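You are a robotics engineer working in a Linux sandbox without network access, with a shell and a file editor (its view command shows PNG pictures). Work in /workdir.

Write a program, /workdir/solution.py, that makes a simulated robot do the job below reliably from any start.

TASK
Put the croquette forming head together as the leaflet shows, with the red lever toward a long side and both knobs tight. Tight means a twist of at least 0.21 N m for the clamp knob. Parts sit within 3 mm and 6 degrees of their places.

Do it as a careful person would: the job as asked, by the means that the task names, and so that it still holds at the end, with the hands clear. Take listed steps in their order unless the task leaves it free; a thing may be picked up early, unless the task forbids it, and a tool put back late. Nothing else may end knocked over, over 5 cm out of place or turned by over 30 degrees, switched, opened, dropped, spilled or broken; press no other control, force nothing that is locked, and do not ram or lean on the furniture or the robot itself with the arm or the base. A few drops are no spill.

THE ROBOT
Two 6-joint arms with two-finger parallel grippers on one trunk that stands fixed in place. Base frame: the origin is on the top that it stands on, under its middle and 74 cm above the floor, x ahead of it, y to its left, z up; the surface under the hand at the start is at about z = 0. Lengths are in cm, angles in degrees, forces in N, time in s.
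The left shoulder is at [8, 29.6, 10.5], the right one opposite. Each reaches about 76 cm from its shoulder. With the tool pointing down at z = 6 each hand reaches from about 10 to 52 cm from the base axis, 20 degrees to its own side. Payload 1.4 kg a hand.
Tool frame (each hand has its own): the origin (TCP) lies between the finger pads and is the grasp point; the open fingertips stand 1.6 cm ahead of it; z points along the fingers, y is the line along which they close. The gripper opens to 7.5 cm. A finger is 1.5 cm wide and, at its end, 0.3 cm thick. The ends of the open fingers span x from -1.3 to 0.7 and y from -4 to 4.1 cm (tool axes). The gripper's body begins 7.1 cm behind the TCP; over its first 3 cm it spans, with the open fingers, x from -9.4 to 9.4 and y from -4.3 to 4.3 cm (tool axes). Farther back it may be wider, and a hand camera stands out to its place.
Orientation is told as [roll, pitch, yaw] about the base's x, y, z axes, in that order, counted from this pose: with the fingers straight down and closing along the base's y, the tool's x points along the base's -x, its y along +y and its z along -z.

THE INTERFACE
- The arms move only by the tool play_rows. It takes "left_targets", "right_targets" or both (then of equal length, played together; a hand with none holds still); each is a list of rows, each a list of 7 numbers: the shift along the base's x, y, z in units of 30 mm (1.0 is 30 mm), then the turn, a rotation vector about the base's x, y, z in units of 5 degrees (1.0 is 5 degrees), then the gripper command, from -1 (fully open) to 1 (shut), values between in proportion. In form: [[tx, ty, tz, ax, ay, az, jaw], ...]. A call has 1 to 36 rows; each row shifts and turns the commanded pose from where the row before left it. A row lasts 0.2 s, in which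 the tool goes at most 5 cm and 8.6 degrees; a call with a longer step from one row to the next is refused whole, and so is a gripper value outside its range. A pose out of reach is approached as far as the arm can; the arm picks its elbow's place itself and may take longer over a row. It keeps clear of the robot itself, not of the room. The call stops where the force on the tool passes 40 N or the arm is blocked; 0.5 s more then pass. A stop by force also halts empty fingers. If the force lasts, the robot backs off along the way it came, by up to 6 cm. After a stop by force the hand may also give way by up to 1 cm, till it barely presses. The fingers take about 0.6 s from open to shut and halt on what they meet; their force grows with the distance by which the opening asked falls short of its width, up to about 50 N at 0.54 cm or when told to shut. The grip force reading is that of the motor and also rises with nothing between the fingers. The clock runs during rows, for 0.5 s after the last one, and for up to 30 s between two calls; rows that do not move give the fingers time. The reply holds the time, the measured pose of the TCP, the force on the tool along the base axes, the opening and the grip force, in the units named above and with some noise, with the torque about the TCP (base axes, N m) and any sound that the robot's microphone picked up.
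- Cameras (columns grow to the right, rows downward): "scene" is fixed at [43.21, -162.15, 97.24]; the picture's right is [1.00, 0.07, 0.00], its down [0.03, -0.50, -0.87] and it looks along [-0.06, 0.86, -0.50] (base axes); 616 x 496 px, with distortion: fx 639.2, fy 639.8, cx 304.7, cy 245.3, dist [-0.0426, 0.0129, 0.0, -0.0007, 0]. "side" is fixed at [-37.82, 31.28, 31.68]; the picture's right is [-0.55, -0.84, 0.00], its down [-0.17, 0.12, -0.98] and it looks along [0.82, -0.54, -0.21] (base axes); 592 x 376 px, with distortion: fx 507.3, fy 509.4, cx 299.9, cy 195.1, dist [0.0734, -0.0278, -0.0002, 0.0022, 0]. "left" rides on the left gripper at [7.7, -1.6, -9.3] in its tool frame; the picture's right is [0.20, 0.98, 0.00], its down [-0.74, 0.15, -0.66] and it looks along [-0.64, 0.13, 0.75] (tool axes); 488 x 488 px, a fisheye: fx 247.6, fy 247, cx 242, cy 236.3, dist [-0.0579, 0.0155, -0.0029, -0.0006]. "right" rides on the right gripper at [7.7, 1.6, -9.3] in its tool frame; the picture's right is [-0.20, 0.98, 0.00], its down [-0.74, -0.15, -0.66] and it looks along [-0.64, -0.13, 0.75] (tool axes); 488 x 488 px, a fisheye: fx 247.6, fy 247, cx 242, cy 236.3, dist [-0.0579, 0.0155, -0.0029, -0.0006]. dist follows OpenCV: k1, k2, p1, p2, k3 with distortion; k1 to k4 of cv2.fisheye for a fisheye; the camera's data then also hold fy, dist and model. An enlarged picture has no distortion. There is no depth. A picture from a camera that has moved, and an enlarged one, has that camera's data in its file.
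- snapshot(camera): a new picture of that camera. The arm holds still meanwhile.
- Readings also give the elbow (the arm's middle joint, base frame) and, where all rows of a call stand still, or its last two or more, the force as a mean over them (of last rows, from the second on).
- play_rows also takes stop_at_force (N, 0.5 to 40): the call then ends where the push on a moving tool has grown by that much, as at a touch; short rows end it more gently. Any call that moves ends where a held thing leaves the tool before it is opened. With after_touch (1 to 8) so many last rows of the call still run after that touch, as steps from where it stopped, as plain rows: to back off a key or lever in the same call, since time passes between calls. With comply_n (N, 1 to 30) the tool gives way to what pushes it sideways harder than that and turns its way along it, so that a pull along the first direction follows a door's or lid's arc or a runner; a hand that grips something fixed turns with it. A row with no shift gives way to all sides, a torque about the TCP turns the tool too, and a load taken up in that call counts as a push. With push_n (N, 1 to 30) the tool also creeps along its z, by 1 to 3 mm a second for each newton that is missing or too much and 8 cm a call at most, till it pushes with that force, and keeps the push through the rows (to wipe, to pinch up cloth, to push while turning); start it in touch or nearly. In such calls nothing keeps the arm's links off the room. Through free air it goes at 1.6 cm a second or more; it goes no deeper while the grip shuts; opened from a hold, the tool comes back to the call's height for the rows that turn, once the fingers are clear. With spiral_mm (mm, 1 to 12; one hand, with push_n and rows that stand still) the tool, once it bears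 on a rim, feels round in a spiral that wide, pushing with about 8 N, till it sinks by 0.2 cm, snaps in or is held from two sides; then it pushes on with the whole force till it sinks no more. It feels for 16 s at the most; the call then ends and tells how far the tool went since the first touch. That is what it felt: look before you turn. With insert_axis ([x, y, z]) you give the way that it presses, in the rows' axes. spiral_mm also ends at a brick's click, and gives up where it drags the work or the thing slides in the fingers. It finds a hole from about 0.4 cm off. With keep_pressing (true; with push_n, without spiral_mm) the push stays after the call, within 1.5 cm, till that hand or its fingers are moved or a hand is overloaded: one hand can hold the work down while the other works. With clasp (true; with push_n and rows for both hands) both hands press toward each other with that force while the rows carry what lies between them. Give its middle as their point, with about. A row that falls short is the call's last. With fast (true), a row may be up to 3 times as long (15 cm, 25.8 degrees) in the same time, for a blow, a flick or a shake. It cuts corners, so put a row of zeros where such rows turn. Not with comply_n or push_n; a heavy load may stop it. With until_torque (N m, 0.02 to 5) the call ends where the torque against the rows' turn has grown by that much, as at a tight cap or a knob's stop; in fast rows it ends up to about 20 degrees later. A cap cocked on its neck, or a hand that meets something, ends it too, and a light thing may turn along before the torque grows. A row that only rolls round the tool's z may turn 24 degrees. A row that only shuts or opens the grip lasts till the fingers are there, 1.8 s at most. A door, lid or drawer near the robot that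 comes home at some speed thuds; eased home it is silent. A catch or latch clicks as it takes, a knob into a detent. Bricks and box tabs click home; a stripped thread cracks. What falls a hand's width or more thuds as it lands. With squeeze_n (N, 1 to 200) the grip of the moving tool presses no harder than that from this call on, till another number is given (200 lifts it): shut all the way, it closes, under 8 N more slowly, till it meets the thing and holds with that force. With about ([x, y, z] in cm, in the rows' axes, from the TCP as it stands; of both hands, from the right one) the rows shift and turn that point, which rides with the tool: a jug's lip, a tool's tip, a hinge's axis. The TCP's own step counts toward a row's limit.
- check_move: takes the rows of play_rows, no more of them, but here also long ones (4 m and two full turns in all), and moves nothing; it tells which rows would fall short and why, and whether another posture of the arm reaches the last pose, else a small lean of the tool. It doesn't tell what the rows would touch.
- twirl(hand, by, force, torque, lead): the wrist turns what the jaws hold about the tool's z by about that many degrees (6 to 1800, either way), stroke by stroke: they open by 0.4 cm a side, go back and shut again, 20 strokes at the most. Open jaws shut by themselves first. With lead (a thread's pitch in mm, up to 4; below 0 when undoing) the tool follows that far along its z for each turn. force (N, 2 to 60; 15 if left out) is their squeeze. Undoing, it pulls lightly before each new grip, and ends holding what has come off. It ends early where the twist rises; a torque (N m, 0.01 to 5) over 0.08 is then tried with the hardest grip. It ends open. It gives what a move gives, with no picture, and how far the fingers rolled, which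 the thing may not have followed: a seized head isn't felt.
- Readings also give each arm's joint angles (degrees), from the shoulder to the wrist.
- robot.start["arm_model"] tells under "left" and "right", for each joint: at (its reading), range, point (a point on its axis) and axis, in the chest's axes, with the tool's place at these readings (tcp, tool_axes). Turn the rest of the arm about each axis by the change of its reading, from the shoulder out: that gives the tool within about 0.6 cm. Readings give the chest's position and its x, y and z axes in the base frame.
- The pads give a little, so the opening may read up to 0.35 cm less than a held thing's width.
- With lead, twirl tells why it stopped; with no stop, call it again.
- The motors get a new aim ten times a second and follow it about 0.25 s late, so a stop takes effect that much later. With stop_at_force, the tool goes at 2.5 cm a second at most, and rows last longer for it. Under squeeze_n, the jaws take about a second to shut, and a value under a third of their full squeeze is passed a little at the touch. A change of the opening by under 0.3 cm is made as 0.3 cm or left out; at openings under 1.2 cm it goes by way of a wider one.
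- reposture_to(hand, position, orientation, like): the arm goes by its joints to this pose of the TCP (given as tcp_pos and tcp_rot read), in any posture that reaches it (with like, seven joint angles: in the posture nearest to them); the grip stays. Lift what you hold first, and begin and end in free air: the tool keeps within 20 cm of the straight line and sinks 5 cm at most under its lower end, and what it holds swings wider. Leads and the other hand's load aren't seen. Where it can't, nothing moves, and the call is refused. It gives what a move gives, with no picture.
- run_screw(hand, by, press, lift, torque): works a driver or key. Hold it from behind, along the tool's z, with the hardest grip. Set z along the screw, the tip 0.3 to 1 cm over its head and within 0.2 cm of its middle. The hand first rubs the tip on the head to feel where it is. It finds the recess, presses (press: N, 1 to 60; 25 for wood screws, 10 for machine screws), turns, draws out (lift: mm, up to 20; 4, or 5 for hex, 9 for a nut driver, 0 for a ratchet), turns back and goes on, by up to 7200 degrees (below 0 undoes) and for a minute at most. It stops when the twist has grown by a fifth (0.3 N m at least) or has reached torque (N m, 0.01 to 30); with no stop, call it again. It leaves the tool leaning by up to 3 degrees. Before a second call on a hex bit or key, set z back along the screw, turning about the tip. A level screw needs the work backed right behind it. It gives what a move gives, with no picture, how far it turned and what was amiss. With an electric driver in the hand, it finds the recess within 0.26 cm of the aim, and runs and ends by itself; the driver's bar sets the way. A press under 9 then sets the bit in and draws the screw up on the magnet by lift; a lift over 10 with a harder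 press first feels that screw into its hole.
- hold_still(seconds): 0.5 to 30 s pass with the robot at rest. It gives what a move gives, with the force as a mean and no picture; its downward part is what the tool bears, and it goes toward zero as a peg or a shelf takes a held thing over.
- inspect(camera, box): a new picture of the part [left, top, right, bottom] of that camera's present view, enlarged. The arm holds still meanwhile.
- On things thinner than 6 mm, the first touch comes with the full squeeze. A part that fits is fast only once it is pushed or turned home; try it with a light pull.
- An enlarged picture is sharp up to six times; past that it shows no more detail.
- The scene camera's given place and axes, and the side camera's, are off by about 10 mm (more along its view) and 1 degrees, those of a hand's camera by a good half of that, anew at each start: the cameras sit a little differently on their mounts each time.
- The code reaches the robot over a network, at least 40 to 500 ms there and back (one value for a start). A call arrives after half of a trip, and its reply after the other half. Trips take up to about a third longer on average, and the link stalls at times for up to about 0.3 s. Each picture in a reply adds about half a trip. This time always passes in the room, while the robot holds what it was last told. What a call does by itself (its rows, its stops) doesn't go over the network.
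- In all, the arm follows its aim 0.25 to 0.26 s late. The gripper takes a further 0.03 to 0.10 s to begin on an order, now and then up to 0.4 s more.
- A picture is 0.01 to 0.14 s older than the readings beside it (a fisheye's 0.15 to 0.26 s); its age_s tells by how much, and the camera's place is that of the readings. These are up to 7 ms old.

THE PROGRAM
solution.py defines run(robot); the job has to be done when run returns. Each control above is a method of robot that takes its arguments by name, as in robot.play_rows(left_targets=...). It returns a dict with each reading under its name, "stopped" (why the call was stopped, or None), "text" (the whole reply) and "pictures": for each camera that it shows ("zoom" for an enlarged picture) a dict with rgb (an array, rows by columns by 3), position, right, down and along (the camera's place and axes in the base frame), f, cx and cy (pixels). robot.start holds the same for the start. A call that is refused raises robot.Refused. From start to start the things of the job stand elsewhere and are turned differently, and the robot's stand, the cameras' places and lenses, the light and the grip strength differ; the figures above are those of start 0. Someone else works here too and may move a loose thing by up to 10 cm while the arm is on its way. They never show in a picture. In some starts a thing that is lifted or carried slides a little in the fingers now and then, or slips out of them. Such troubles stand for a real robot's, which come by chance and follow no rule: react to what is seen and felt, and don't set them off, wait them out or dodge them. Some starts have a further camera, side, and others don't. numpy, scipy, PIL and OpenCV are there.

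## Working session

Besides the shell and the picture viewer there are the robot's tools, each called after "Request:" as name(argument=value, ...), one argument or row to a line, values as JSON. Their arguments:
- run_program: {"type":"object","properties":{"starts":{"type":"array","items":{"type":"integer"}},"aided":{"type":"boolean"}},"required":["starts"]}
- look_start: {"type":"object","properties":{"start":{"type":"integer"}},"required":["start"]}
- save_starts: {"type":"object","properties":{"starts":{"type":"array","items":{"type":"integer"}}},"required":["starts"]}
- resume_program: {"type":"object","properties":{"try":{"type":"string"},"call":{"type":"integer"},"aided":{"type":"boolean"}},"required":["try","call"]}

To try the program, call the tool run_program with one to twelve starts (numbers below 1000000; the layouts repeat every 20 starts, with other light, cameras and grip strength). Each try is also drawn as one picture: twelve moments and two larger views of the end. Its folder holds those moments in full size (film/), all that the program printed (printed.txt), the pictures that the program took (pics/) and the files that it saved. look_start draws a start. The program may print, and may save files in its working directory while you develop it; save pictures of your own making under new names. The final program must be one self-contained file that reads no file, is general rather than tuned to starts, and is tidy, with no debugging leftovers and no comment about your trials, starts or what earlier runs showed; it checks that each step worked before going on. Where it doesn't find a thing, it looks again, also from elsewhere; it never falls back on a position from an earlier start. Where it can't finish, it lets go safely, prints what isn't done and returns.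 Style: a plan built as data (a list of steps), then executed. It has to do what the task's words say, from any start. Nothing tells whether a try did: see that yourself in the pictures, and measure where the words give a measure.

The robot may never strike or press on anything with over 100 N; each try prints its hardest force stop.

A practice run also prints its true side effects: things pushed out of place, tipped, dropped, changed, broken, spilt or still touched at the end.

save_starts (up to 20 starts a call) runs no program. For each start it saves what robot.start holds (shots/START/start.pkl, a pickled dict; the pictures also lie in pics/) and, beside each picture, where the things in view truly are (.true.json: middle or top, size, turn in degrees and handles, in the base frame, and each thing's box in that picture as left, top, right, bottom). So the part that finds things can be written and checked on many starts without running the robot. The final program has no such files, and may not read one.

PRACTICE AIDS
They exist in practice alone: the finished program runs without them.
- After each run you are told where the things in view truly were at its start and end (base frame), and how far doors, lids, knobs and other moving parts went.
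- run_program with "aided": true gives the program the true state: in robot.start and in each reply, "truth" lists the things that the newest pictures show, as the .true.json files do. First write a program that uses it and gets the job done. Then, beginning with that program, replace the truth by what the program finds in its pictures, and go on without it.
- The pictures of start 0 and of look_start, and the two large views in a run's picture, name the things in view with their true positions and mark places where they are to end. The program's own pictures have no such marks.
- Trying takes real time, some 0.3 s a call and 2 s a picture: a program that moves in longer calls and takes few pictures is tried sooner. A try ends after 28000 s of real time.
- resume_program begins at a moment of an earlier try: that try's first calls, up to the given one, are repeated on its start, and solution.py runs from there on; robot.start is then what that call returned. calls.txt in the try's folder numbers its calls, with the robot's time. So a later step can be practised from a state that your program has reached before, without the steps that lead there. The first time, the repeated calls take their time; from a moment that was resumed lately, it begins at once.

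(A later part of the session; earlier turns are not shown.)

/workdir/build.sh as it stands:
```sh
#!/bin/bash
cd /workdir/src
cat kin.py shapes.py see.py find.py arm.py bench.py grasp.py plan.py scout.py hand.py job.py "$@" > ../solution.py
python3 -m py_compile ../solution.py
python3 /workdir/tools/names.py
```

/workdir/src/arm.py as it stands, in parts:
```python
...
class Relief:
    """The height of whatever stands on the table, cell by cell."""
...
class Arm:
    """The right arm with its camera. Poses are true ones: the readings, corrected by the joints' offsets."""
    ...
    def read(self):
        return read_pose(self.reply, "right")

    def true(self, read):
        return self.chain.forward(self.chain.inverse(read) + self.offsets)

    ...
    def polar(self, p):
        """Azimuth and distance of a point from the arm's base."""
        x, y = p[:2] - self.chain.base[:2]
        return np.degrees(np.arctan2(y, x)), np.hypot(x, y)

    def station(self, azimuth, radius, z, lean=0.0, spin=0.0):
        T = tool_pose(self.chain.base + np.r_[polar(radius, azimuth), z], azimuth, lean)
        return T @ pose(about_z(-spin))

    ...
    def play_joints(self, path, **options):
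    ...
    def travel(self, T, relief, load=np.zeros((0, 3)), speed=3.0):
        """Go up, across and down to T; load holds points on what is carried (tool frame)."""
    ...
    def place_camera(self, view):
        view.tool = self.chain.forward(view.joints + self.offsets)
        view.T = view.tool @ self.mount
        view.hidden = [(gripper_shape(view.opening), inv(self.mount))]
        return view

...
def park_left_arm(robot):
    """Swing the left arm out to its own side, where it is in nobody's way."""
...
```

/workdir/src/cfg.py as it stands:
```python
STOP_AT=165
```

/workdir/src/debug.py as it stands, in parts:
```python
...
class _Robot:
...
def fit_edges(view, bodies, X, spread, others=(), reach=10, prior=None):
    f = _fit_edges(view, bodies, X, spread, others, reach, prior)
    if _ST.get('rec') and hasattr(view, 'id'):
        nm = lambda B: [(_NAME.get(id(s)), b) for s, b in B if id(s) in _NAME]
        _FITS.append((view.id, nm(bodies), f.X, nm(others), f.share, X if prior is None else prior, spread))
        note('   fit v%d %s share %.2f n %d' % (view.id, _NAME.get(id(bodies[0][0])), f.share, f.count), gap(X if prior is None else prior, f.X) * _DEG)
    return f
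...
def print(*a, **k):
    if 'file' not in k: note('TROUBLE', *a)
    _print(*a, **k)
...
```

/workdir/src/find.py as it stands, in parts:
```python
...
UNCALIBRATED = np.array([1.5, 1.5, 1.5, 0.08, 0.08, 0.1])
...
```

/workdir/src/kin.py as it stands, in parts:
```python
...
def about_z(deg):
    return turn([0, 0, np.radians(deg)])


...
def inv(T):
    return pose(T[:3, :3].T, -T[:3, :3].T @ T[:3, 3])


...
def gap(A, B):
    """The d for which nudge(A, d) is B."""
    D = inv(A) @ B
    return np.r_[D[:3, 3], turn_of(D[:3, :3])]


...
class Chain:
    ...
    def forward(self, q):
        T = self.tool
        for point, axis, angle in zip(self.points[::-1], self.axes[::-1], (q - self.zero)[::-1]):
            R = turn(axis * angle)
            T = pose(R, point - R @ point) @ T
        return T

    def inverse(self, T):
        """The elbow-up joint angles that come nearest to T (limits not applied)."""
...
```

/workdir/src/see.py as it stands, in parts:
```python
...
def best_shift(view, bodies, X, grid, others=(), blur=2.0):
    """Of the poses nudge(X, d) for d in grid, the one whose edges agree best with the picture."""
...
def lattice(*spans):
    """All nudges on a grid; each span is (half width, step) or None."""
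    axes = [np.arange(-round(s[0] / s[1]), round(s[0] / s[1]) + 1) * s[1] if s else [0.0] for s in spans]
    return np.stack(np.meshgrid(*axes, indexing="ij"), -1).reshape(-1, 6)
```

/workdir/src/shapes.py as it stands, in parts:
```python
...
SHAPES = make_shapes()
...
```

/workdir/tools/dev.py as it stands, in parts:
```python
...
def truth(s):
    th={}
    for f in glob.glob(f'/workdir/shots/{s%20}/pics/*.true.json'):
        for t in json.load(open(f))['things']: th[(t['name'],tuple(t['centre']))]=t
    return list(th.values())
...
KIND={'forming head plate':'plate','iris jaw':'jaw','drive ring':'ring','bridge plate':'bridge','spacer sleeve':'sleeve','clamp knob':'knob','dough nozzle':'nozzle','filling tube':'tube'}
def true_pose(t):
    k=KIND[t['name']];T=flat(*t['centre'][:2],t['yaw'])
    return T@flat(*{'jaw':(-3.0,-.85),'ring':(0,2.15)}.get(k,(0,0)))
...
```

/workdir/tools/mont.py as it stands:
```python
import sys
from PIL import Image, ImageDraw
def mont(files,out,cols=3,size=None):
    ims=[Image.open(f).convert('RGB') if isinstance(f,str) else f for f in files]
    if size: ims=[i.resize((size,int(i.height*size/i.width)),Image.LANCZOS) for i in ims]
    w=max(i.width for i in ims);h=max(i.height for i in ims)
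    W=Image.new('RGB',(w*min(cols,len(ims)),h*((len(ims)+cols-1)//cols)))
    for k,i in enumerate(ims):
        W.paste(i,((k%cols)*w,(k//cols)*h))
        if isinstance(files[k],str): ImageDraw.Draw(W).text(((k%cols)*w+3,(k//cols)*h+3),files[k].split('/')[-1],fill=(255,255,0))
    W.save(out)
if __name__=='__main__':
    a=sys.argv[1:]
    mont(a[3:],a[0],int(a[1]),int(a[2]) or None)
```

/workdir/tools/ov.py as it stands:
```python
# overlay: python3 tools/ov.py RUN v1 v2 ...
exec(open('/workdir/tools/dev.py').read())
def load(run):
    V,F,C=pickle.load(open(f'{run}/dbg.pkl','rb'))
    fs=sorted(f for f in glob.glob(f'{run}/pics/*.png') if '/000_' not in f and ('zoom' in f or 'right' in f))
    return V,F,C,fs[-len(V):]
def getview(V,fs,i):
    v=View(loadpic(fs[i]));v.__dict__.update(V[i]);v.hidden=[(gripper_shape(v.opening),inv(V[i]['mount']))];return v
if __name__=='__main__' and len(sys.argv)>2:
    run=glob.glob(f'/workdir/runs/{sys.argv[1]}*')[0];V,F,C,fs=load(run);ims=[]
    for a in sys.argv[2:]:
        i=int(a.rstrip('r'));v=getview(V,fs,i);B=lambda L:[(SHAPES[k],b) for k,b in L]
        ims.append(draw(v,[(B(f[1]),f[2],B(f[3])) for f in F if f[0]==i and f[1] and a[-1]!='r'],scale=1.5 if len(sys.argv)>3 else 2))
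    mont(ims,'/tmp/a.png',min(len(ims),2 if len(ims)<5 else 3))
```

```bash
cd /workdir; grep "settle\|TEXT" runs/023_start47/log.txt | cut -c1-190;  grep calibrate runs/023_start47/log.txt; python3 - <<'E'
import pickle,numpy as np
np.set_printoptions(precision=1,suppress=True,linewidth=200)
V,F,C=pickle.load(open('runs/023_start47/dbg.pkl','rb'))
for i,(n,k,r) in enumerate(C):
    if n=='play_rows' and (i<40 or i>140): q=np.array(r['right_joint angles'])[[0,1,3,4,5,6]];print(i+1,q,r['cmd']-q)
E
```

```text
  52  139    settle [-0.01  0.08  0.26  0.16 -0.19 -0.09] [-0.1 -1.1  1.1] q [ 42.  14. 103.  59.  89. -23.] cmd-q [-0.1  0.3  0.3 -0.3 -0.  -0.2]
  62  152    settle [ 0.03 -0.03 -0.22  0.01  0.22 -0.  ] [1.2 0.  0.9] q [19. 36. 70. 69. 90. 15.] cmd-q [-0.  -0.2  0.1 -0.  -0.  -0.1]
  64  156    settle [ 0.03  0.04 -0.03  0.04  0.23  0.  ] [-0.3  0.2 -0.6] q [19. 36. 70. 69. 90. 15.] cmd-q [-0.  -0.4  0.5 -0.4  0.1 -0.1]
  74  171    settle [-0.06  0.03 -0.13 -0.19  0.25  0.16] [7.3 5.9 1.1] q [ 45.  48.  51.  78.  89. -32.] cmd-q [-0.1 -0.7  0.9 -0.6 -0.  -0. ]
  84  189    settle [ 0.01  0.04  0.05 -0.27  0.21 -0.03] [0.7 0.  1. ] q [11. 32. 75. 69. 90. 52.] cmd-q [-0.1 -0.4  0.5 -0.5  0.1 -0.1]
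  86  194    settle [ 0.02 -0.01  0.07  0.07  0.02 -0.2 ] [-1.2  0.4 -0.5] q [11. 32. 76. 69. 90. 52.] cmd-q [-0.  -0.3  0.4 -0.4  0.2 -0.2]
  96  210    settle [ 0.11 -0.09  0.03 -0.02 -0.1  -0.02] [-3.  -2.7  0.3] q [57. 52. 41. 76. 93. 44.] cmd-q [ 0.1 -0.7  1.3 -0.9  0.1  0. ]
 106  226    settle [ 0.02  0.09  0.1   0.22  0.03 -0.02] [2.  0.6 0.8] q [14. 36. 69. 65. 88. -5.] cmd-q [-0.1 -0.5  1.1 -0.8  0.1 -0.2]
 108  230    settle [ 0.03 -0.06 -0.07 -0.18  0.2  -0.12] [1.4 1.4 0.2] q [14. 36. 69. 65. 89. -5.] cmd-q [-0.  -0.8  1.3 -1.  -0.1 -0.2]
 110  234    settle [-0.06  0.1  -0.25  0.17  0.14  0.12] [ 1.8  0.1 -0.2] q [14. 36. 70. 64. 88. -6.] cmd-q [-0.1 -0.7  0.6 -0.4  0.1 -0.2]
 112  239    settle [ 0.04 -0.07  0.19 -0.2  -0.11  0.27] [1.3 0.  0. ] q [14. 36. 69. 65. 89. -6.] cmd-q [-0.1 -0.7  1.3 -0.9 -0.1  0.1]
 117  249    settle [ 0.02  0.05  0.18  0.16 -0.06 -0.28] [ 0.  -0.4 -0.1] q [14. 35. 69. 65. 88. -6.] cmd-q [-0.1 -0.6  1.4 -1.1  0.  -0.3]
 127  264    settle [ 0.01  0.02  0.12 -0.12 -0.29  0.2 ] [0.1 0.2 0.8] q [ 21. -12. 131.  58.  89.  43.] cmd-q [-0.2 -0.2  0.7 -0.5  0.  -0.1]
 137  281    settle [-0.09  0.04 -0.25 -0.02  0.29 -0.03] [1.1 0.5 0.5] q [ 21.  45.  56.  76.  89. -59.] cmd-q [-0.2 -0.7  1.1 -0.8 -0.  -0.2]
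 139  286    settle [-0.04  0.01 -0.28  0.08  0.23  0.  ] [ 1.9  1.6 -0.1] q [ 20.  44.  58.  74.  89. -59.] cmd-q [-0.1 -0.8  0.7 -0.4  0.1 -0.1]
 141  290    settle [ 0.04 -0.05  0.08 -0.14  0.12 -0.  ] [ 2.1 -0.3 -0.1] q [ 20.  44.  56.  76.  89. -59.] cmd-q [-0.1 -1.   1.6 -1.1 -0.  -0.1]
 143  294    settle [ 0.02 -0.05  0.1  -0.07 -0.07  0.04] [1.2 0.8 0.5] q [ 21.  44.  56.  75.  89. -59.] cmd-q [-0.1 -0.9  1.5 -1.  -0.1 -0.1]
 153  311    settle [ 0.04 -0.02  0.29 -0.36  0.22 -0.15] [0.3 0.7 1. ] q [-30. -27. 140.  64.  90.  39.] cmd-q [-0.3 -0.   0.6 -0.6  0.1 -0.5]
 163  329    settle [ 0.84  0.36  0.11  0.64 -2.26  0.14] [-1.3 -1.1 -0.3] q [ 23.  53.  40.  81.  90. -27.] cmd-q [-0.1 -0.9  2.6  0.5 -0.2 -0.1]
  38   75 calibrate 11 2 [-0.    0.22  0.04  3.92  0.21 -3.9 ] [ 0.66 -0.34 -0.89 -0.47 -0.24 -1.09] rms [0.08 0.18 0.11 0.38 0.25 0.15]
  38   77 calibrate 16 2 [-0.    0.37 -0.15  3.88  0.33 -3.84] [ 0.66 -0.29 -0.89 -0.24 -0.25 -1.08] rms [0.83 1.74 1.11 3.03 1.95 0.43]
1 [ 0.4 26.8 73.9 81.3 89.7  0.6] [-0.  -0.1 -0.1  0.   0.1 -0. ]
2 [14.8 13.  92.2 86.1 89.8  0.3] [ 0.2 -0.6  0.3 -0.   0.2 -0.3]
4 [-19.7  12.7  92.5  86.   90.2  -0.1] [-0.3 -0.3 -0.   0.1 -0.2  0.1]
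6 [-19.7  12.7  92.5  86.   90.2   0.1] [-0.3 -0.3 -0.   0.1 -0.2 -0.1]
7 [-19.7  12.7  92.5  86.   90.2   0.1] [-0.3 -0.3 -0.   0.1 -0.2 -0.1]
9 [14.7 12.5 92.3 86.2 89.6  0. ] [ 0.3 -0.1  0.2 -0.1  0.4  0. ]
11 [47.7 12.9 92.3 86.1 89.7  0. ] [ 0.3 -0.5  0.2 -0.   0.3  0. ]
13 [73.7 12.9 92.  86.2 89.8  0. ] [ 0.3 -0.5  0.5 -0.1  0.2  0. ]
15 [68.1 29.9 67.7 82.2 90.1 -0.1] [-0.1  0.4 -0.5  0.3 -0.1  0.1]
17 [42.3 30.6 67.1 82.4 90.1  0. ] [-0.3 -0.3  0.1  0.1 -0.1  0. ]
19 [15.2 30.4 67.  82.6 90.3  0. ] [-0.2 -0.1  0.2 -0.1 -0.3  0. ]
21 [-14.9  30.5  67.2  82.4  90.   -0.1] [-0.1 -0.2 -0.   0.1  0.   0.1]
23 [14.  44.7 40.9 81.4 89.9  0.2] [-0.   0.3 -0.2  1.8  0.1 -0.2]
25 [14.  10.  99.5 40.7 90.   0.1] [-0.  -0.5  0.2  0.   0.  -0.1]
27 [-4.9 34.2 68.  74.1 68.2 73.1] [-0.3  0.2 -0.1  0.2 -0.2  0.2]
29 [-3.2 41.2 54.8 79.7 68.  35.7] [ 0.2  0.2 -0.1  0.1  0.1 -0.1]
31 [ 33.2  35.2  67.5  74.8 112.  -72.8] [-0.1 -0.8  0.5 -0.5  0.  -0.5]
33 [ 31.2  41.1  54.7  79.7 111.8 -35.7] [-0.2  0.2  0.   0.   0.1  0.2]
35 [14.2 45.2 42.  76.  90.1 -0.1] [-0.2 -0.1 -0.1 -0.  -0.1  0.1]
37 [ 15.8  30.1  67.4  68.2  90.3 -17.8] [ 0.2 -0.7  0.2 -0.3  0.2 -0.2]
39 [-27.8  43.5  43.9  77.3  89.9   3.5] [-0.2  0.8 -1.1  0.5 -0.2  0.3]
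143 [ 20.5  43.9  56.5  75.3  89.2 -58.7] [-0.  -0.9  1.4 -1.  -0.1 -0.1]
145 [ 20.5  44.1  59.8  72.2  89.3 -58.7] [-0.  -1.2  1.6 -1.3 -0.2 -0.1]
146 [ 20.6  44.2  60.1  71.8  89.3 -58.7] [-0.1 -1.2  2.5 -2.2 -0.2 -0.1]
147 [ 20.6  43.9  60.8  71.2  89.3 -58.7] [-0.1 -0.9  1.8 -1.6 -0.2 -0.1]
148 [ 20.6  43.5  54.9  76.5  89.3 -58.7] [-0.1 -0.3  1.  -0.4 -0.2 -0.1]
150 [-30.2 -29.3 134.2  71.2  90.2  38.2] [-0.8 -0.4  0.6 -0.4 -0.  -0.4]
153 [-30.3 -27.5 139.8  64.2  90.2  38.7] [-0.3 -0.   0.6 -0.5  0.1 -0.4]
155 [-30.4 -26.5 143.8  59.2  90.2  38.6] [-0.6 -0.   0.5 -0.3 -0.2 -0.8]
156 [-30.5 -26.  145.2  57.4  90.2  38.7] [-0.5 -0.   0.4 -0.3 -0.2 -0.9]
157 [-30.3 -26.  145.3  57.4  89.9  38.6] [-0.7 -0.   0.3 -0.3  0.1 -0.8]
158 [-30.4 -27.2 141.1  62.9  89.9  38.4] [-0.6 -0.3 -0.1  0.3  0.1 -0.6]
159 [-30.4 -27.9 135.9  68.9  89.9  38.4] [-0.6 -0.3 -0.3  0.3  0.1 -0.6]
161 [ 22.8  45.7  41.8  81.6  90.4 -26.6] [ 0.  -1.   2.2 -0.1  0.  -0.2]
163 [ 23.   52.8  40.3  80.9  90.3 -26.8] [-0.1 -0.9  2.3  0.6 -0.2 -0.1]
165 [ 22.8  53.1  40.2  80.9  90.2 -26.7] [ 0.  -0.9  2.1  2.3  0.   0. ]
166 [ 22.8  53.1  40.2  80.9  90.2 -26.7] [ 0.  -0.9  2.1  2.3  0.   0. ]
```

```bash
cd /workdir; cat > src/exp10.py <<'E'
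def run(robot):
    robot = _ST['robot'] = _Robot(robot); park_left_arm(robot)
    arm = Arm(robot); sky = Relief([], 4.5)
    for q0 in ([10, 46, 41, 78, 90, -26], [10, 30, 62, 78, 90, -26], [10, 13, 88, 80, 90, 0]):
        q0 = np.radians(q0)
        try:
            arm.travel(arm.chain.forward(q0), sky)
            for d in (0, 2, 2, 2, 1.5, 1.5):
                q0[3] += np.radians(d)
                arm.play_joints([q0] * 4)
                r = arm.reply; q = np.array(r['right_joint angles'])[[0, 1, 3, 4, 5, 6]]
                print(np.degrees(q0).round(1), (q - np.degrees(q0)).round(1), r['right_tcp_pos'], r['right_force'], r['right_ft_torque'])
        except Trouble as e: print(e, [l for l in arm.reply['text'].split('\n') if 'reach' in l], arm.reply['right_joint angles'])
E
echo "" > src/cfg.py; ./build.sh debug.py exp10.py
```

```text
(no output)
```

Request:
run_program(
  starts=[47,45],
  aided=true,
)

```text
start 47: the program ran to its end; ended at 40 s after 22 calls; force stops 0; side effects: none; picture: runs/024_start47/film.png
truly, at the start (base frame, cm): forming head plate middle [46.5, -17.2, 3.6], turned -37.0 degrees; iris jaw middle [18.0, -33.2, 1.5], turned -95.0 degrees; iris jaw middle [22.6, -20.8, 1.5], turned -139.0 degrees; iris jaw middle [31.8, 10.6, 1.5], turned -103.0 degrees; iris jaw middle [30.3, -11.4, 1.5], turned -156.0 degrees; iris jaw middle [61.3, -11.6, 1.5], turned -135.0 degrees; iris jaw middle [40.0, -1.7, 1.5], turned -40.0 degrees; drive ring middle [62.9, -34.0, 1.7], turned -100.0 degrees; bridge plate middle [37.6, -29.9, 0.5], turned -44.0 degrees; dough nozzle middle [66.3, -16.4, 1.7], turned -114.0 degrees; filling tube middle [55.0, -4.4, 2.2], turned 3.0 degrees; spacer sleeve middle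 [36.4, -36.7, 1.6], turned 129.0 degrees; spacer sleeve middle [46.2, -41.8, 1.6], turned -120.0 degrees; clamp knob middle [30.9, -0.2, 0.9], turned -65.0 degrees; clamp knob middle [52.4, -43.5, 0.9], turned -62.0 degrees; forming head leaflet middle [58.4, 11.7, 13.3], turned -44.0 degrees
truly, at the end (base frame, cm): forming head plate middle [46.5, -17.2, 3.6], turned -37.0 degrees; iris jaw middle [18.0, -33.2, 1.5], turned -95.0 degrees; iris jaw middle [22.6, -20.8, 1.5], turned -139.0 degrees; iris jaw middle [31.8, 10.6, 1.5], turned -103.0 degrees; iris jaw middle [30.3, -11.4, 1.5], turned -156.0 degrees; iris jaw middle [61.3, -11.6, 1.5], turned -135.0 degrees; iris jaw middle [40.0, -1.7, 1.5], turned -40.0 degrees; drive ring middle [62.9, -34.0, 1.7], turned -100.0 degrees; bridge plate middle [37.6, -29.9, 0.5], turned -44.0 degrees; dough nozzle middle [66.3, -16.4, 1.7], turned -114.0 degrees; filling tube middle [55.0, -4.4, 2.2], turned 3.0 degrees; spacer sleeve middle [36.4, -36.7, 1.6], turned 129.0 degrees; spacer sleeve middle [46.2, -41.8, 1.6], turned -120.0 degrees; clamp knob middle [30.9, -0.2, 0.9], turned -65.0 degrees; clamp knob middle [52.4, -43.5, 0.9], turned -62.0 degrees
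[ 10.  46.  41.  78.  90. -26.] [-0.1 -0.3  0.8 -0.4  0.   0.3] [53.11, -23.69, 11.75] [-0.4, -0.4, -0.3] [0.01, 0.02, 0.0]
[ 10.  46.  41.  80.  90. -26.] [-0.1 -0.1 -0.2  0.2 -0.1  0.1] [52.3, -23.82, 11.98] [-2.4, 0.2, -1.9] [0.0, -0.02, -0.02]
[ 10.  46.  41.  82.  90. -26.] [-0.1  0.1 -0.2 -0.9  0.   0.1] [51.93, -23.9, 11.84] [-2.8, -1.1, -1.1] [0.02, -0.11, 0.01]
[ 10.  46.  41.  84.  90. -26.] [ 0.   0.2 -0.4 -2.5  0.   0.1] [51.84, -23.89, 11.8] [-0.6, -0.6, -0.6] [0.01, -0.18, 0.03]
[ 10.   46.   41.   85.5  90.  -26. ] [ 0.   0.2 -0.3 -3.9  0.   0.1] [51.75, -23.92, 11.74] [0.0, 0.4, -0.6] [0.03, -0.27, 0.01]
[ 10.  46.  41.  87.  90. -26.] [-0.1  0.3 -0.1 -5.3 -0.1  0.1] [51.66, -23.96, 11.61] [0.9, -0.4, -0.2] [0.07, -0.38, 0.0]
[ 10.  30.  62.  78.  90. -26.] [-0.1  0.6 -0.9  0.2 -0.1  0.1] [46.16, -24.91, 14.13] [4.0, 0.6, 2.7] [0.02, -0.01, 0.0]
[ 10.  30.  62.  80.  90. -26.] [ 0.   0.3 -0.3  0.   0.1  0.1] [45.18, -25.08, 14.08] [0.5, -1.3, -0.3] [0.03, -0.05, -0.03]
[ 10.  30.  62.  82.  90. -26.] [-0.1  0.2  0.1 -0.4  0.   0. ] [44.33, -25.24, 14.03] [2.2, -0.1, 1.1] [-0.03, -0.02, -0.01]
[ 10.  30.  62.  84.  90. -26.] [-0.1  0.2  0.2 -0.2  0.   0. ] [43.4, -25.45, 14.09] [-0.5, 0.0, -0.8] [0.03, -0.04, 0.06]
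[ 10.   30.   62.   85.5  90.  -26. ] [ 0.1  0.2  0.2 -0.9  0.1  0. ] [43.08, -25.4, 14.11] [-6.6, -1.5, -3.8] [0.02, -0.11, 0.02]
[ 10.  30.  62.  87.  90. -26.] [-0.1  0.1  0.1 -2.3 -0.1  0. ] [43.09, -25.46, 14.19] [-0.8, 0.0, -3.0] [0.02, -0.2, 0.0]
[10. 13. 88. 80. 90.  0.] [ 0.   0.3  0.1  0.2 -0.1 -0.2] [33.78, -25.08, 13.35] [1.0, 0.0, 0.1] [0.04, 0.02, 0.0]
[10. 13. 88. 82. 90.  0.] [ 0.   0.1  0.1 -0.2 -0.1 -0.1] [33.1, -25.22, 13.56] [-0.2, 0.1, 0.8] [0.0, -0.02, 0.01]
[10. 13. 88. 84. 90.  0.] [ 0.1  0.2 -0.1  0.  -0.1 -0.1] [32.29, -25.33, 13.81] [0.9, -0.1, -0.7] [0.03, -0.02, 0.0]
[10. 13. 88. 86. 90.  0.] [-0.1  0.2  0.  -0.3 -0.1 -0.2] [31.59, -25.49, 14.02] [0.0, 0.2, -0.5] [-0.01, 0.01, -0.02]
[10.  13.  88.  87.5 90.   0. ] [ 0.   0.1  0.1 -1.2  0.  -0.1] [31.31, -25.53, 14.1] [-1.0, 0.0, -0.1] [0.02, -0.1, 0.02]
the arm stopped (it fell short) ['right hand out of reach, approached as far as the arm can: row 1 (row 1: joint 4 at its end (1 is at the shoulder); short by 0.4 cm and 1.0 degrees)'] [10.0, 13.0, 0.0, 88.3, 86.3, 90.0, -0.1]

start 45: the program ran to its end; ended at 39 s after 22 calls; force stops 0; side effects: none; picture: runs/024_start45/film.png
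truly, at the start (base frame, cm): forming head plate middle [36.1, -13.5, 3.6], turned -48.0 degrees; iris jaw middle [12.6, -15.3, 1.5], turned 110.0 degrees; iris jaw middle [33.5, 13.3, 1.5], turned -151.0 degrees; iris jaw middle [18.6, -2.1, 1.5], turned 46.0 degrees; iris jaw middle [25.9, 6.0, 1.5], turned 35.0 degrees; iris jaw middle [10.9, 12.6, 1.5], turned -18.0 degrees; iris jaw middle [50.3, -4.0, 1.5], turned -133.0 degrees; drive ring middle [51.0, -23.6, 1.7], turned 137.0 degrees; bridge plate middle [30.3, -38.6, 0.5], turned 147.0 degrees; dough nozzle middle [58.2, -13.4, 1.7], turned 174.0 degrees; filling tube middle [56.5, -6.8, 2.2], turned 28.0 degrees; spacer sleeve middle [61.0, -25.8, 1.6], turned 93.0 degrees; spacer sleeve middle [20.7, -13.1, 1.6], turned -107.0 degrees; clamp knob middle [24.1, -17.3, 0.9], turned 156.0 degrees; clamp knob middle [44.0, 0.5, 0.9], turned 142.0 degrees; forming head leaflet middle [53.6, 16.9, 13.3], turned -45.0 degrees
truly, at the end (base frame, cm): forming head plate middle [36.1, -13.5, 3.6], turned -48.0 degrees; iris jaw middle [12.6, -15.3, 1.5], turned 110.0 degrees; iris jaw middle [33.5, 13.3, 1.5], turned -151.0 degrees; iris jaw middle [18.6, -2.1, 1.5], turned 46.0 degrees; iris jaw middle [25.9, 6.0, 1.5], turned 35.0 degrees; iris jaw middle [10.9, 12.6, 1.5], turned -18.0 degrees; iris jaw middle [50.3, -4.0, 1.5], turned -133.0 degrees; drive ring middle [51.0, -23.6, 1.7], turned 137.0 degrees; bridge plate middle [30.3, -38.6, 0.5], turned 147.0 degrees; dough nozzle middle [58.2, -13.4, 1.7], turned 174.0 degrees; filling tube middle [56.5, -6.8, 2.2], turned 28.0 degrees; spacer sleeve middle [61.0, -25.8, 1.6], turned 93.0 degrees; spacer sleeve middle [20.7, -13.1, 1.6], turned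 -107.0 degrees; clamp knob middle [24.1, -17.3, 0.9], turned 156.0 degrees; clamp knob middle [44.0, 0.5, 0.9], turned 142.0 degrees
[ 10.  46.  41.  78.  90. -26.] [-0.1  0.7 -1.5  0.8  0.   0.3] [53.3, -23.71, 12.05] [-2.2, -0.6, -1.6] [0.0, -0.03, -0.03]
[ 10.  46.  41.  80.  90. -26.] [-0.1  0.6 -1.   0.4  0.   0.1] [52.44, -23.85, 11.76] [0.0, 0.5, 0.0] [-0.02, 0.0, 0.0]
[ 10.  46.  41.  82.  90. -26.] [-0.2  0.4 -0.9  0.3 -0.1 -0.1] [51.63, -24.02, 11.85] [-1.9, -0.6, -0.3] [0.0, 0.02, -0.01]
[ 10.  46.  41.  84.  90. -26.] [-0.1  0.6 -0.8  0.1 -0.1 -0.1] [50.84, -24.12, 11.69] [1.9, -0.2, 0.5] [0.01, -0.02, 0.0]
[ 10.   46.   41.   85.5  90.  -26. ] [-0.1  0.4 -0.2 -0.2 -0.1 -0.1] [50.14, -24.22, 11.58] [1.5, 0.4, 1.3] [0.03, -0.01, -0.02]
[ 10.  46.  41.  87.  90. -26.] [ 0.   0.8 -1.5  0.8  0.1  0. ] [49.53, -24.3, 11.81] [-0.3, -0.7, -0.5] [0.01, -0.01, 0.03]
[ 10.  30.  62.  78.  90. -26.] [ 0.   0.7 -0.4  0.2  0.1  0.1] [45.98, -24.92, 13.87] [1.8, 1.5, 0.9] [-0.03, -0.03, -0.03]
[ 10.  30.  62.  80.  90. -26.] [-0.1  0.1  0.1 -0.5  0.   0.1] [45.25, -25.09, 14.02] [1.7, 0.3, 0.6] [0.01, -0.02, -0.04]
[ 10.  30.  62.  82.  90. -26.] [-0.1  0.2 -0.2 -0.2 -0.1  0.1] [44.39, -25.23, 14.15] [0.9, 0.5, 0.1] [-0.01, -0.04, 0.03]
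[ 10.  30.  62.  84.  90. -26.] [-0.1  0.3 -0.1 -0.1  0.   0.1] [43.49, -25.38, 14.13] [0.9, -1.0, -0.6] [0.01, 0.01, 0.01]
[ 10.   30.   62.   85.5  90.  -26. ] [ 0.   0.3 -0.2 -0.1  0.   0.1] [42.9, -25.47, 14.24] [-0.2, 0.0, 0.4] [0.0, -0.03, -0.01]
[ 10.  30.  62.  87.  90. -26.] [ 0.   0.3 -0.4  0.2  0.   0. ] [42.22, -25.59, 14.37] [-0.6, 0.3, 0.3] [0.04, -0.01, -0.01]
[10. 13. 88. 80. 90.  0.] [ 0.   0.5 -0.5  0.4  0.  -0.2] [33.96, -25.09, 13.49] [1.2, -0.3, 0.3] [-0.02, 0.02, 0.02]
[10. 13. 88. 82. 90.  0.] [ 0.   0.3 -0.2 -0.1  0.1 -0.2] [33.2, -25.23, 13.62] [0.9, 0.1, 0.0] [-0.01, -0.02, 0.01]
[10. 13. 88. 84. 90.  0.] [ 0.1  0.2 -0.1 -0.2  0.1  0. ] [32.38, -25.33, 13.8] [0.8, -0.2, 0.3] [0.0, -0.03, 0.03]
[10. 13. 88. 86. 90.  0.] [ 0.   0.   0.1 -0.3  0.  -0.1] [31.55, -25.51, 14.06] [0.8, 0.5, 0.4] [-0.06, -0.02, 0.0]
[10.  13.  88.  87.5 90.   0. ] [ 0.   0.   0.1 -0.2 -0.1 -0.1] [30.89, -25.58, 14.27] [-0.3, -0.4, 0.5] [-0.01, 0.01, -0.01]
the arm stopped (it fell short) ['right hand out of reach, approached as far as the arm can: row 1 (row 1: joint 4 at its end (1 is at the shoulder); short by 0.4 cm and 1.0 degrees)'] [10.0, 13.0, 0.0, 88.3, 87.6, 90.0, -0.1]
```

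```bash
cd /workdir; cat > tools/t19.py <<'E'
# true camera poses from whole-scene fits -> joint errors by posture
exec(open('/workdir/tools/ov.py').read().split("if __name__")[0])
np.set_printoptions(precision=1,suppress=True,linewidth=200)
for name in sys.argv[1:]:
  run=f'/workdir/runs/{name}';s=int(run.split('start')[1]);V,F,C,fs=load(run)
  d=pickle.load(open(run+'/state1.pkl','rb'))
  class R: start=d['start']
  arm=Arm(R);arm.offsets,arm.mount=d['offsets'],d['mount']
  scene=[(SHAPES[KIND[t['name']]],true_pose(t)) for t in truth(s) if t['name'] in KIND]
  P=[B for sh,B in scene if sh is SHAPES['plate']][0];scene=[(sh,inv(P)@B) for sh,B in scene]
  out=[];print(name,np.degrees(arm.offsets))
  for i in range(2,23):
    v=arm.place_camera(getview(V,fs,i));X=inv(v.T)@P
    best=None
    for dp in (-6,-3,0,3,6):
        X0=inv(arm.chain.forward(v.joints+arm.offsets+np.radians([0,0,0,dp,0,0]))@arm.mount)@P
        X1,sc=best_shift(v,scene,X0,lattice((1.8,.3),(1.8,.3),None,None,None,(.03,.015)),blur=4)
        f=fit_edges(v,scene,fit_edges(v,scene,X1,UNCALIBRATED,reach=12).X,UNCALIBRATED,reach=5)
        if best is None or f.share>best.share:best=f
    T=P@inv(best.X);q=arm.chain.inverse(T@inv(arm.mount))
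    print(i,'%.2f'%best.share,best.count,np.degrees(v.joints).round(),np.degrees(q-v.joints),'cam err',gap(v.T,T)*[1,1,1,57,57,57])
    out.append((v.joints,best))
  pickle.dump((out,P,d['start']['arm_model'],d['start']['chest position'],d['given'],d['mount']),open(f'/tmp/cam_{name}.pkl','wb'))
E
(python3 tools/t19.py 022_start47 022_start28 > /tmp/a.txt 2>&1 & python3 tools/t19.py 022_start43 022_start44 > /tmp/b.txt 2>&1; wait); cat /tmp/a.txt /tmp/b.txt | cut -c1-150
```

```text
022_start47 [-0.   0.5 -0.4  4.   0.3 -3.9]
2 0.69 700 [-20.  13.  92.  86.  90.  -0.] [ 1.6  2.8 -3.4  3.9 -0.3 -2.6] cam err [ 1.   0.9  0.6 -0.8  0.4  0. ]
3 0.74 700 [15. 13. 92. 86. 90. -0.] [-0.1  3.5 -3.9  3.9  0.5 -3.9] cam err [ 0.1  1.2  0.9 -0.6 -0.1  0. ]
4 0.72 700 [48. 13. 92. 86. 90.  0.] [-1.4  3.4 -3.2  4.1  1.2 -5. ] cam err [-0.6  1.   0.9  0.1 -0.5 -0.2]
5 0.69 700 [74. 13. 92. 86. 90.  0.] [-2.2  2.3 -1.2  3.5  1.5 -5.7] cam err [-1.1  0.5  0.9  0.4 -0.6 -0.3]
6 0.72 700 [68. 30. 68. 82. 90.  0.] [-1.3  2.6 -2.1  4.1  1.2 -5.4] cam err [-1.   0.3  1.   0.3 -0.5 -0.7]
7 0.73 700 [42. 30. 67. 82. 90. -0.] [-0.6  3.8 -4.6  5.   1.  -4.7] cam err [-0.4  0.8  1.1 -0.1 -0.3 -0.6]
8 0.73 700 [15. 30. 67. 82. 90. -0.] [ 0.1  4.2 -5.8  5.5  0.5 -3.9] cam err [ 0.2  1.   1.  -0.4 -0.  -0.2]
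9 0.74 700 [-15.  30.  67.  82.  90.  -0.] [ 1.1  3.9 -5.6  5.7 -0.  -2.9] cam err [ 0.9  0.9  0.7 -0.3  0.3  0.1]
10 0.70 700 [14. 45. 41. 82. 90.  0.] [ -0.2   7.2 -12.3   9.4   0.4  -4. ] cam err [-0.   0.7  1.   0.1 -0.1  0. ]
11 0.73 700 [14. 10. 99. 41. 90.  0.] [-0.   3.1 -2.9  4.   0.6 -4. ] cam err [ 0.1  0.2  1.2 -0.1 -0.1 -0.2]
12 0.73 700 [-5. 34. 68. 74. 68. 73.] [ 0.5  4.1 -6.1  5.9 -0.  -3.4] cam err [ 1.4 -0.2 -0.   0.3  0.1  0. ]
13 0.75 700 [-3. 41. 55. 79. 68. 36.] [ 0.1  5.  -7.9  6.9  0.1 -3.5] cam err [1.  0.6 0.7 0.  0.1 0.3]
14 0.74 700 [ 33.  35.  68.  74. 112. -73.] [-1.   3.6 -4.9  5.   0.3 -4.8] cam err [-1.3 -0.4  0.3 -0.  -0.2  0.1]
15 0.73 700 [ 31.  41.  55.  80. 112. -36.] [-0.5  4.7 -7.1  6.4  0.5 -4.6] cam err [-0.9  0.5  0.9  0.1  0.  -0.2]
16 0.72 700 [14. 45. 42. 76. 90. -0.] [  0.1   7.7 -13.2  10.1   0.5  -4. ] cam err [ 0.1  0.6  1.   0.4 -0.  -0.3]
17 0.69 700 [ 16.  30.  67.  68.  90. -18.] [-0.3  4.  -5.4  5.6  0.4 -4.1] cam err [-0.4  0.6  1.   0.  -0.2 -0. ]
18 0.74 700 [-28.  44.  42.  78.  90.   4.] [ 1.3  5.6 -9.7  8.3  0.2 -2.8] cam err [1.2 0.4 0.6 0.1 0.4 0. ]
19 0.77 700 [-8. 45. 42. 64. 90.  4.] [  0.4   7.2 -12.3   9.6   0.3  -3.4] cam err [ 0.6  0.3  1.   0.3 -0.   0.2]
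20 0.75 700 [ 8. 46. 40. 58. 89.  4.] [ -0.    6.6 -11.1   8.9   0.5  -3.8] cam err [ 0.1  0.1  1.   0.2 -0.2 -0.1]
21 0.75 700 [22. 44. 42. 66. 90.  4.] [ -0.3   6.6 -10.7   8.6   0.7  -4.2] cam err [-0.1  0.3  1.2  0.3 -0.3 -0.4]
22 0.74 700 [50. 45. 42. 76. 90.  4.] [-1.1  4.1 -5.5  5.8  0.8 -5.1] cam err [-0.9  0.2  1.1  0.1 -0.4 -0.7]
022_start28 [-0.   0.3 -0.9  0.9  1.8 -0.6]
2 0.68 700 [-20.  12.  93.  86.  90.  -0.] [ 0.7 -0.  -0.4  0.3  1.3 -0.5] cam err [ 0.3 -0.2  0.1 -0.4  0.7 -0.3]
3 0.70 700 [15. 12. 93. 86. 90. -0.] [ 0.7  0.  -0.3  0.1  1.6 -0.3] cam err [ 0.3 -0.2  0.2 -0.5  0.4 -0.3]
4 0.70 700 [48. 13. 92. 86. 90. -0.] [ 0.8  0.3 -0.5  0.2  1.9 -0.1] cam err [ 0.4 -0.1  0.2 -0.4  0.1 -0.4]
5 0.69 700 [74. 12. 93. 86. 90. -0.] [ 0.8  0.5 -0.5  0.2  2.1 -0.2] cam err [ 0.3 -0.1  0.3 -0.2 -0.1 -0.6]
6 0.73 700 [68. 30. 68. 82. 90.  0.] [ 1.   0.4 -0.2  0.4  2.1 -0.5] cam err [ 0.4 -0.3  0.1  0.1  0.4 -0.9]
7 0.73 700 [42. 30. 67. 82. 90. -0.] [ 1.   0.2 -0.3  0.4  2.  -0.3] cam err [ 0.5 -0.2  0.1 -0.2  0.3 -0.8]
8 0.72 700 [15. 30. 68. 82. 90.  0.] [ 0.9 -0.2  0.   0.2  1.6 -0.6] cam err [ 0.4 -0.2 -0.  -0.3  0.7 -0.5]
9 0.71 700 [-15.  30.  68.  82.  90.   0.] [ 0.6  0.  -0.1  0.3  1.1 -0.9] cam err [ 0.3 -0.2  0.  -0.   1.1 -0.3]
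10 0.70 700 [14. 44. 42. 81. 90. -0.] [ 0.5  0.6 -1.5  1.5  1.5 -0.7] cam err [ 0.3 -0.  -0.1  0.3  0.6 -0.2]
11 0.73 700 [14. 11. 98. 41. 90. -0.] [ 0.6 -0.3  0.1  0.7  1.6 -0.5] cam err [ 0.3 -0.2 -0.3  0.2  0.6 -0.1]
12 0.73 700 [-4. 35. 67. 74. 68. 74.] [ 0.8  0.4 -0.8  0.9  1.5 -0.6] cam err [-0.1 -0.5 -0.2  0.3  0.2 -0.7]
13 0.73 700 [-3. 43. 52. 81. 68. 36.] [ 0.6 -0.3  0.2  0.2  1.8 -0.3] cam err [ 0.1 -0.4 -0.1  0.1  0.2 -0.3]
14 0.70 700 [ 33.  37.  65.  75. 112. -73.] [ 0.5  0.2 -0.5  0.6  1.6 -0.6] cam err [ 0.1  0.3  0.2 -0.2  0.2 -0.4]
15 0.70 700 [ 31.  43.  52.  81. 112. -36.] [ 0.8  0.2 -0.5  0.6  1.6 -0.5] cam err [ 0.4  0.3  0.1 -0.4  0.5 -0.5]
16 0.71 700 [15. 46. 40. 76. 90. -0.] [ 0.7  0.2 -0.7  1.   1.3 -0.8] cam err [ 0.5 -0.1 -0.2  0.3  1.  -0.3]
17 0.71 700 [ 16.  32.  64.  69.  90. -18.] [ 0.5 -0.2  0.1  0.4  1.6 -0.6] cam err [ 0.3 -0.1 -0.  -0.   0.5 -0.1]
18 0.75 700 [-28.  46.  40.  84.  88.   0.] [ 0.7 -0.3  0.5  0.1  1.2 -0.7] cam err [ 0.4 -0.2 -0.   0.2  1.  -0.2]
19 0.74 700 [-8. 46. 43. 67. 88.  0.] [ 0.5 -0.2  0.2  0.5  1.4 -0.6] cam err [ 0.4 -0.2 -0.2  0.3  0.7 -0. ]
20 0.73 700 [ 8. 46. 40. 62. 88.  1.] [ 0.3 -0.2  0.3  0.4  1.  -0.8] cam err [ 0.2 -0.1 -0.2  0.3  1.   0.2]
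21 0.72 700 [22. 45. 42. 70. 88.  1.] [ 0.6  0.4 -0.7  0.9  1.9 -0.6] cam err [ 0.4 -0.2 -0.   0.3  0.5 -0.4]
22 0.73 700 [50. 45. 43. 79. 88.  1.] [ 0.8  0.9 -1.3  1.2  2.3 -0.4] cam err [ 0.5 -0.2  0.1  0.4  0.1 -0.8]
022_start43 [-0.   0.6 -0.9  2.7 -1.6  2.5]
2 0.75 700 [-20.  12.  93.  86.  90.   0.] [-0.7  1.8 -2.3  2.  -2.2  2. ] cam err [-0.1  0.6  0.6 -0.7  0.6  0.7]
3 0.70 700 [15. 13. 93. 86. 90. -0.] [-1.2  1.6 -2.   2.2 -1.2  1.9] cam err [-0.4  0.5  0.6 -0.7 -0.4  0.4]
4 0.70 700 [48. 12. 92. 86. 90. -0.] [-1.5  1.1 -0.8  1.9 -0.7  1.8] cam err [-0.7  0.2  0.6 -0.3 -0.9  0.2]
5 0.67 700 [74. 12. 92. 86. 90. -0.] [-1.2  0.9  0.1  2.  -0.6  2.2] cam err [-0.6 -0.1  0.5  0.3 -1.2  0. ]
6 0.70 700 [68. 31. 67. 83. 90.  0.] [-0.9  0.5  1.   1.3 -0.3  2. ] cam err [-0.7 -0.4  0.7  0.1 -1.3 -0.6]
7 0.72 700 [42. 30. 68. 82. 90. -0.] [-0.9  1.1 -0.9  2.1 -0.8  1.9] cam err [-0.6  0.1  0.6 -0.3 -0.8 -0.3]
8 0.72 700 [15. 30. 68. 82. 90.  0.] [-1.   1.9 -2.8  3.  -1.4  1.7] cam err [-0.5  0.5  0.6 -0.4 -0.2  0. ]
9 0.75 700 [-15.  30.  67.  83.  90.  -0.] [-0.6  2.4 -3.6  3.1 -2.1  2.2] cam err [-0.1  0.6  0.6 -0.4  0.3  0.5]
10 0.71 700 [21. 42. 46. 85. 90.  0.] [-1.3  3.  -4.9  4.5 -1.6  1.4] cam err [-0.9  0.5  0.6  0.2 -0.2  0.1]
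11 0.66 700 [ 21.   3. 107.  40.  90.   0.] [-1.5  1.4 -1.3  2.4 -2.1  0.9] cam err [-0.9  0.1  0.5  0.  -0.1 -0.3]
12 0.75 700 [ 1. 27. 79. 71. 68. 71.] [-1.   2.3 -3.4  3.6 -1.8  1.6] cam err [0.6 0.7 0.2 0.1 0.2 0.2]
13 0.74 700 [ 3. 33. 68. 75. 68. 35.] [-1.2  2.4 -3.8  4.  -1.8  1.4] cam err [-0.   1.   0.5 -0.1  0.2  0.2]
14 0.72 700 [ 41.  28.  78.  71. 112. -71.] [-1.8  1.  -1.2  2.3 -1.6  0.9] cam err [-0.7 -1.  -0.1  0.3  0.1  0.3]
15 0.73 700 [ 39.  33.  68.  75. 112. -35.] [-1.3  1.1 -1.4  2.5 -1.6  1.1] cam err [-0.9 -0.4  0.2  0.3  0.1 -0.1]
16 0.72 700 [21. 45. 41. 83. 90. -0.] [-1.1  2.9 -4.9  4.5 -1.6  1.5] cam err [-0.8  0.4  0.5  0.1 -0.2 -0.1]
17 0.71 700 [ 23.  22.  78.  65.  91. -18.] [-1.5  1.5 -1.9  2.9 -1.7  1.2] cam err [-1.1  0.1  0.3  0.1 -0.2 -0.1]
18 0.74 700 [-28.  46.  41.  81.  92.  -3.] [-0.3  5.4 -9.8  6.9 -2.2  2.3] cam err [-0.   0.6  0.6  0.3  0.3  0.4]
19 0.76 700 [-8. 46. 43. 66. 92. -2.] [-1.   2.3 -3.7  3.4 -2.3  2.2] cam err [-0.6  0.2  0.6 -0.3 -0.1  0.6]
20 0.77 700 [ 8. 46. 40. 60. 92. -2.] [-0.9  4.3 -7.6  6.1 -1.6  2.3] cam err [-0.6  0.3  0.6  0.3 -0.8 -0. ]
21 0.76 700 [22. 45. 41. 69. 91. -3.] [-1.1  2.9 -4.6  4.4 -1.5  1.8] cam err [-0.8  0.2  0.6  0.1 -0.6 -0.2]
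22 0.70 700 [50. 44. 44. 76. 91. -3.] [-1.   0.8  0.2  1.8 -0.6  1.8] cam err [-0.9 -0.3  0.6  0.1 -1.1 -0.7]
022_start44 [ 0.  -0.1  0.4  3.7 -2.4  0.9]
2 0.68 700 [-20.  12.  93.  86.  90.  -0.] [-0.   2.9 -3.2  3.6 -2.9  1.5] cam err [ 0.5  1.2  0.8 -0.6  0.1  0.8]
3 0.71 700 [15. 12. 93. 86. 90.  0.] [-1.9  3.1 -3.3  3.9 -2.  -0.1] cam err [-0.6  1.4  0.9 -0.4 -0.4  0.7]
4 0.71 700 [48. 13. 92. 86. 90.  0.] [-3.   2.4 -2.2  4.1 -1.5 -1.1] cam err [-1.3  1.1  0.8  0.1 -0.7  0.6]
5 0.71 700 [74. 13. 93. 86. 90.  0.] [-3.4  0.6  0.5  3.2 -1.2 -1.6] cam err [-1.6  0.3  0.6  0.1 -0.8  0.4]
6 0.74 700 [68. 30. 68. 82. 90. -0.] [-2.5  1.1 -0.4  3.8 -1.6 -1.2] cam err [-1.7  0.4  0.7  0.3 -0.8 -0.2]
7 0.70 700 [42. 30. 68. 82. 90. -0.] [-2.2  2.8 -3.5  4.9 -1.9 -1. ] cam err [-1.3  0.9  0.9  0.1 -0.5  0. ]
8 0.71 700 [15. 30. 67. 83. 90. -0.] [-1.3  4.  -5.6  5.7 -2.2 -0.1] cam err [-0.6  1.2  1.1 -0.1 -0.3  0.1]
9 0.71 700 [-15.  30.  67.  82.  90.  -0.] [-0.5  4.3 -6.1  5.9 -2.9  0.9] cam err [0.1 1.2 1.1 0.1 0.1 0.6]
10 0.66 700 [ 1. 37. 55. 84. 90. -0.] [-1.3  5.9 -9.5  7.9 -2.5  0.4] cam err [-0.5  1.4  1.2  0.3 -0.5  0.5]
11 0.67 700 [  2.  -2. 112.  40.  90.   0.] [-1.4  3.3 -2.7  3.7 -2.8  0.2] cam err [-0.4  0.6  1.4  0.3 -0.5  0.2]
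12 0.72 700 [-20.  22.  86.  69.  68.  70.] [-0.2  3.6 -4.7  5.  -2.7  1.6] cam err [ 1.8  0.3  0.1  0.3 -0.3  0.8]
13 0.71 700 [-18.  27.  77.  72.  68.  33.] [-0.7  4.3 -5.9  6.  -2.8  1. ] cam err [ 1.1  1.3  0.8  0.3 -0.3  0.8]
14 0.71 700 [ 23.  23.  86.  70. 112. -70.] [-2.   3.2 -3.8  4.4 -2.  -0.1] cam err [-1.7 -0.6  0.2  0.5 -0.5  0.8]
15 0.66 700 [ 21.  27.  77.  72. 112. -33.] [-1.8  3.5 -5.   5.3 -2.6 -0.3] cam err [-1.5  0.4  0.9  0.3 -0.1  0.6]
16 0.65 700 [ 2. 42. 47. 83. 90. -0.] [ -1.    7.3 -12.3   9.4  -2.6   0.1] cam err [-0.4  1.2  1.3  0.2 -0.1  0.2]
17 0.62 700 [  4.  16.  87.  62.  91. -17.] [-1.6  3.4 -4.1  5.1 -2.9 -0.1] cam err [-1.1  0.8  1.   0.2 -0.2  0.5]
18 0.74 700 [-28.  43.  44.  77.  92.  -1.] [-0.1  4.4 -7.   6.5 -3.1  1.2] cam err [0.3 0.4 1.  0.  0.2 0.7]
19 0.72 700 [-8. 46. 42. 64. 92. -1.] [-1.1  5.3 -8.6  7.4 -3.1  0.4] cam err [-0.6  0.3  1.2  0.1 -0.1  0.5]
20 0.72 700 [ 8. 45. 44. 56. 92. -1.] [ -1.4   6.3 -10.4   8.7  -2.8   0.1] cam err [-1.   0.2  1.4  0.5 -0.5 -0. ]
21 0.73 700 [22. 45. 42. 67. 92. -1.] [-1.7  4.  -6.   6.  -2.5 -0.2] cam err [-1.3  0.2  1.3 -0.1 -0.7 -0.1]
22 0.74 700 [50. 45. 43. 76. 92. -1.] [-2.5  3.1 -4.5  6.1 -2.7 -1.1] cam err [-1.9  0.4  0.8  0.5 -0.6  0.1]
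```

```bash
cd /workdir; cat > tools/t20.py <<'E'
exec(open('/workdir/tools/dev.py').read())
np.set_printoptions(precision=1,suppress=True,linewidth=200)
for f in sorted(glob.glob('/workdir/runs/02[02]_start*/state1.pkl')):
    s=int(f.split('start')[1].split('/')[0]);d=pickle.load(open(f,'rb'))
    class R: start=d['start']
    arm=Arm(R);arm.offsets,arm.mount=d['offsets'],d['mount']
    P=d['parts'][0][1];t=[t for t in truth(s) if 'head plate' in t['name']][0]
    az,r=arm.polar(P[:3,3]);rd=arm.station(az,r,5);tr=arm.true(rd)
    Rz=about_z(-az)
    print(s,np.degrees(arm.offsets),'actual shift',(Rz@(np.r_[t['centre'][:2],0]-P[:3,3]))[:2],'est',Rz@(rd[:3,3]-tr[:3,3]))
E
python3 tools/t20.py
```

```text
20 [ 0.   0.  -0.4  0.9  2.1 -0.8] actual shift [0.3 0.6] est [ 0.2  0.7 -0.2]
21 [ 0.  -0.1 -0.6 -1.2 -0.2  1.7] actual shift [-0.8 -0.1] est [-0.8 -0.2 -0.2]
22 [-0.  -0.2  0.5  1.9 -0.8 -0.6] actual shift [ 0.8 -0.6] est [ 1.1 -0.2 -0.1]
23 [ 0.   0.6 -1.   2.8 -1.7  2.4] actual shift [ 0.3 -1.2] est [ 0.8 -0.7 -0.2]
24 [ 0.  -0.2  0.6  3.5 -2.5  0.7] actual shift [ 1.5 -0.7] est [ 1.7 -0.8 -0.3]
25 [-0.   0.  -0.4  0.7  1.2 -0.1] actual shift [0.1 0.2] est [ 0.1  0.3 -0.2]
26 [-0.   0.  -0.5 -0.1 -1.6 -2.7] actual shift [-0.3 -0.3] est [-0.3 -0.3 -0.1]
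27 [ 0.   0.1  0.4  3.6  0.3 -3.9] actual shift [ 1.5 -0.3] est [ 1.7  0.4 -0.1]
31 [ 0.   0.2 -0.4  1.7  0.1 -1.2] actual shift [ 0.5 -0.2] est [ 0.6  0.1 -0.1]
28 [-0.   0.3 -0.9  0.9  1.8 -0.6] actual shift [-0.1  0.5] est [ 0.4  0.6 -0.1]
29 [ 0.  -0.1 -0.6 -1.5  0.7  1.3] actual shift [-0.9  0.5] est [-0.9  0.1 -0.2]
30 [ 0.  -0.2  0.3  3.6  1.2  0.9] actual shift [ 1.2 -0.5] est [ 1.7  0.3 -0.3]
37 [ 0.  -0.1  0.2  3.   3.2  5.8] actual shift [1.3 0.3] est [ 1.3  0.5 -0.2]
43 [-0.   0.6 -0.9  2.7 -1.6  2.5] actual shift [ 0.4 -1.1] est [ 0.8 -0.7 -0.2]
44 [ 0.  -0.1  0.4  3.7 -2.4  0.9] actual shift [ 1.6 -0.9] est [ 1.7 -0.8 -0.3]
45 [-0.   0.2 -0.6  0.9  1.2  0. ] actual shift [0.1 0.2] est [ 0.1  0.3 -0.2]
47 [-0.   0.5 -0.4  4.   0.3 -3.9] actual shift [ 1.2 -0.2] est [ 1.6  0.4 -0.2]
```

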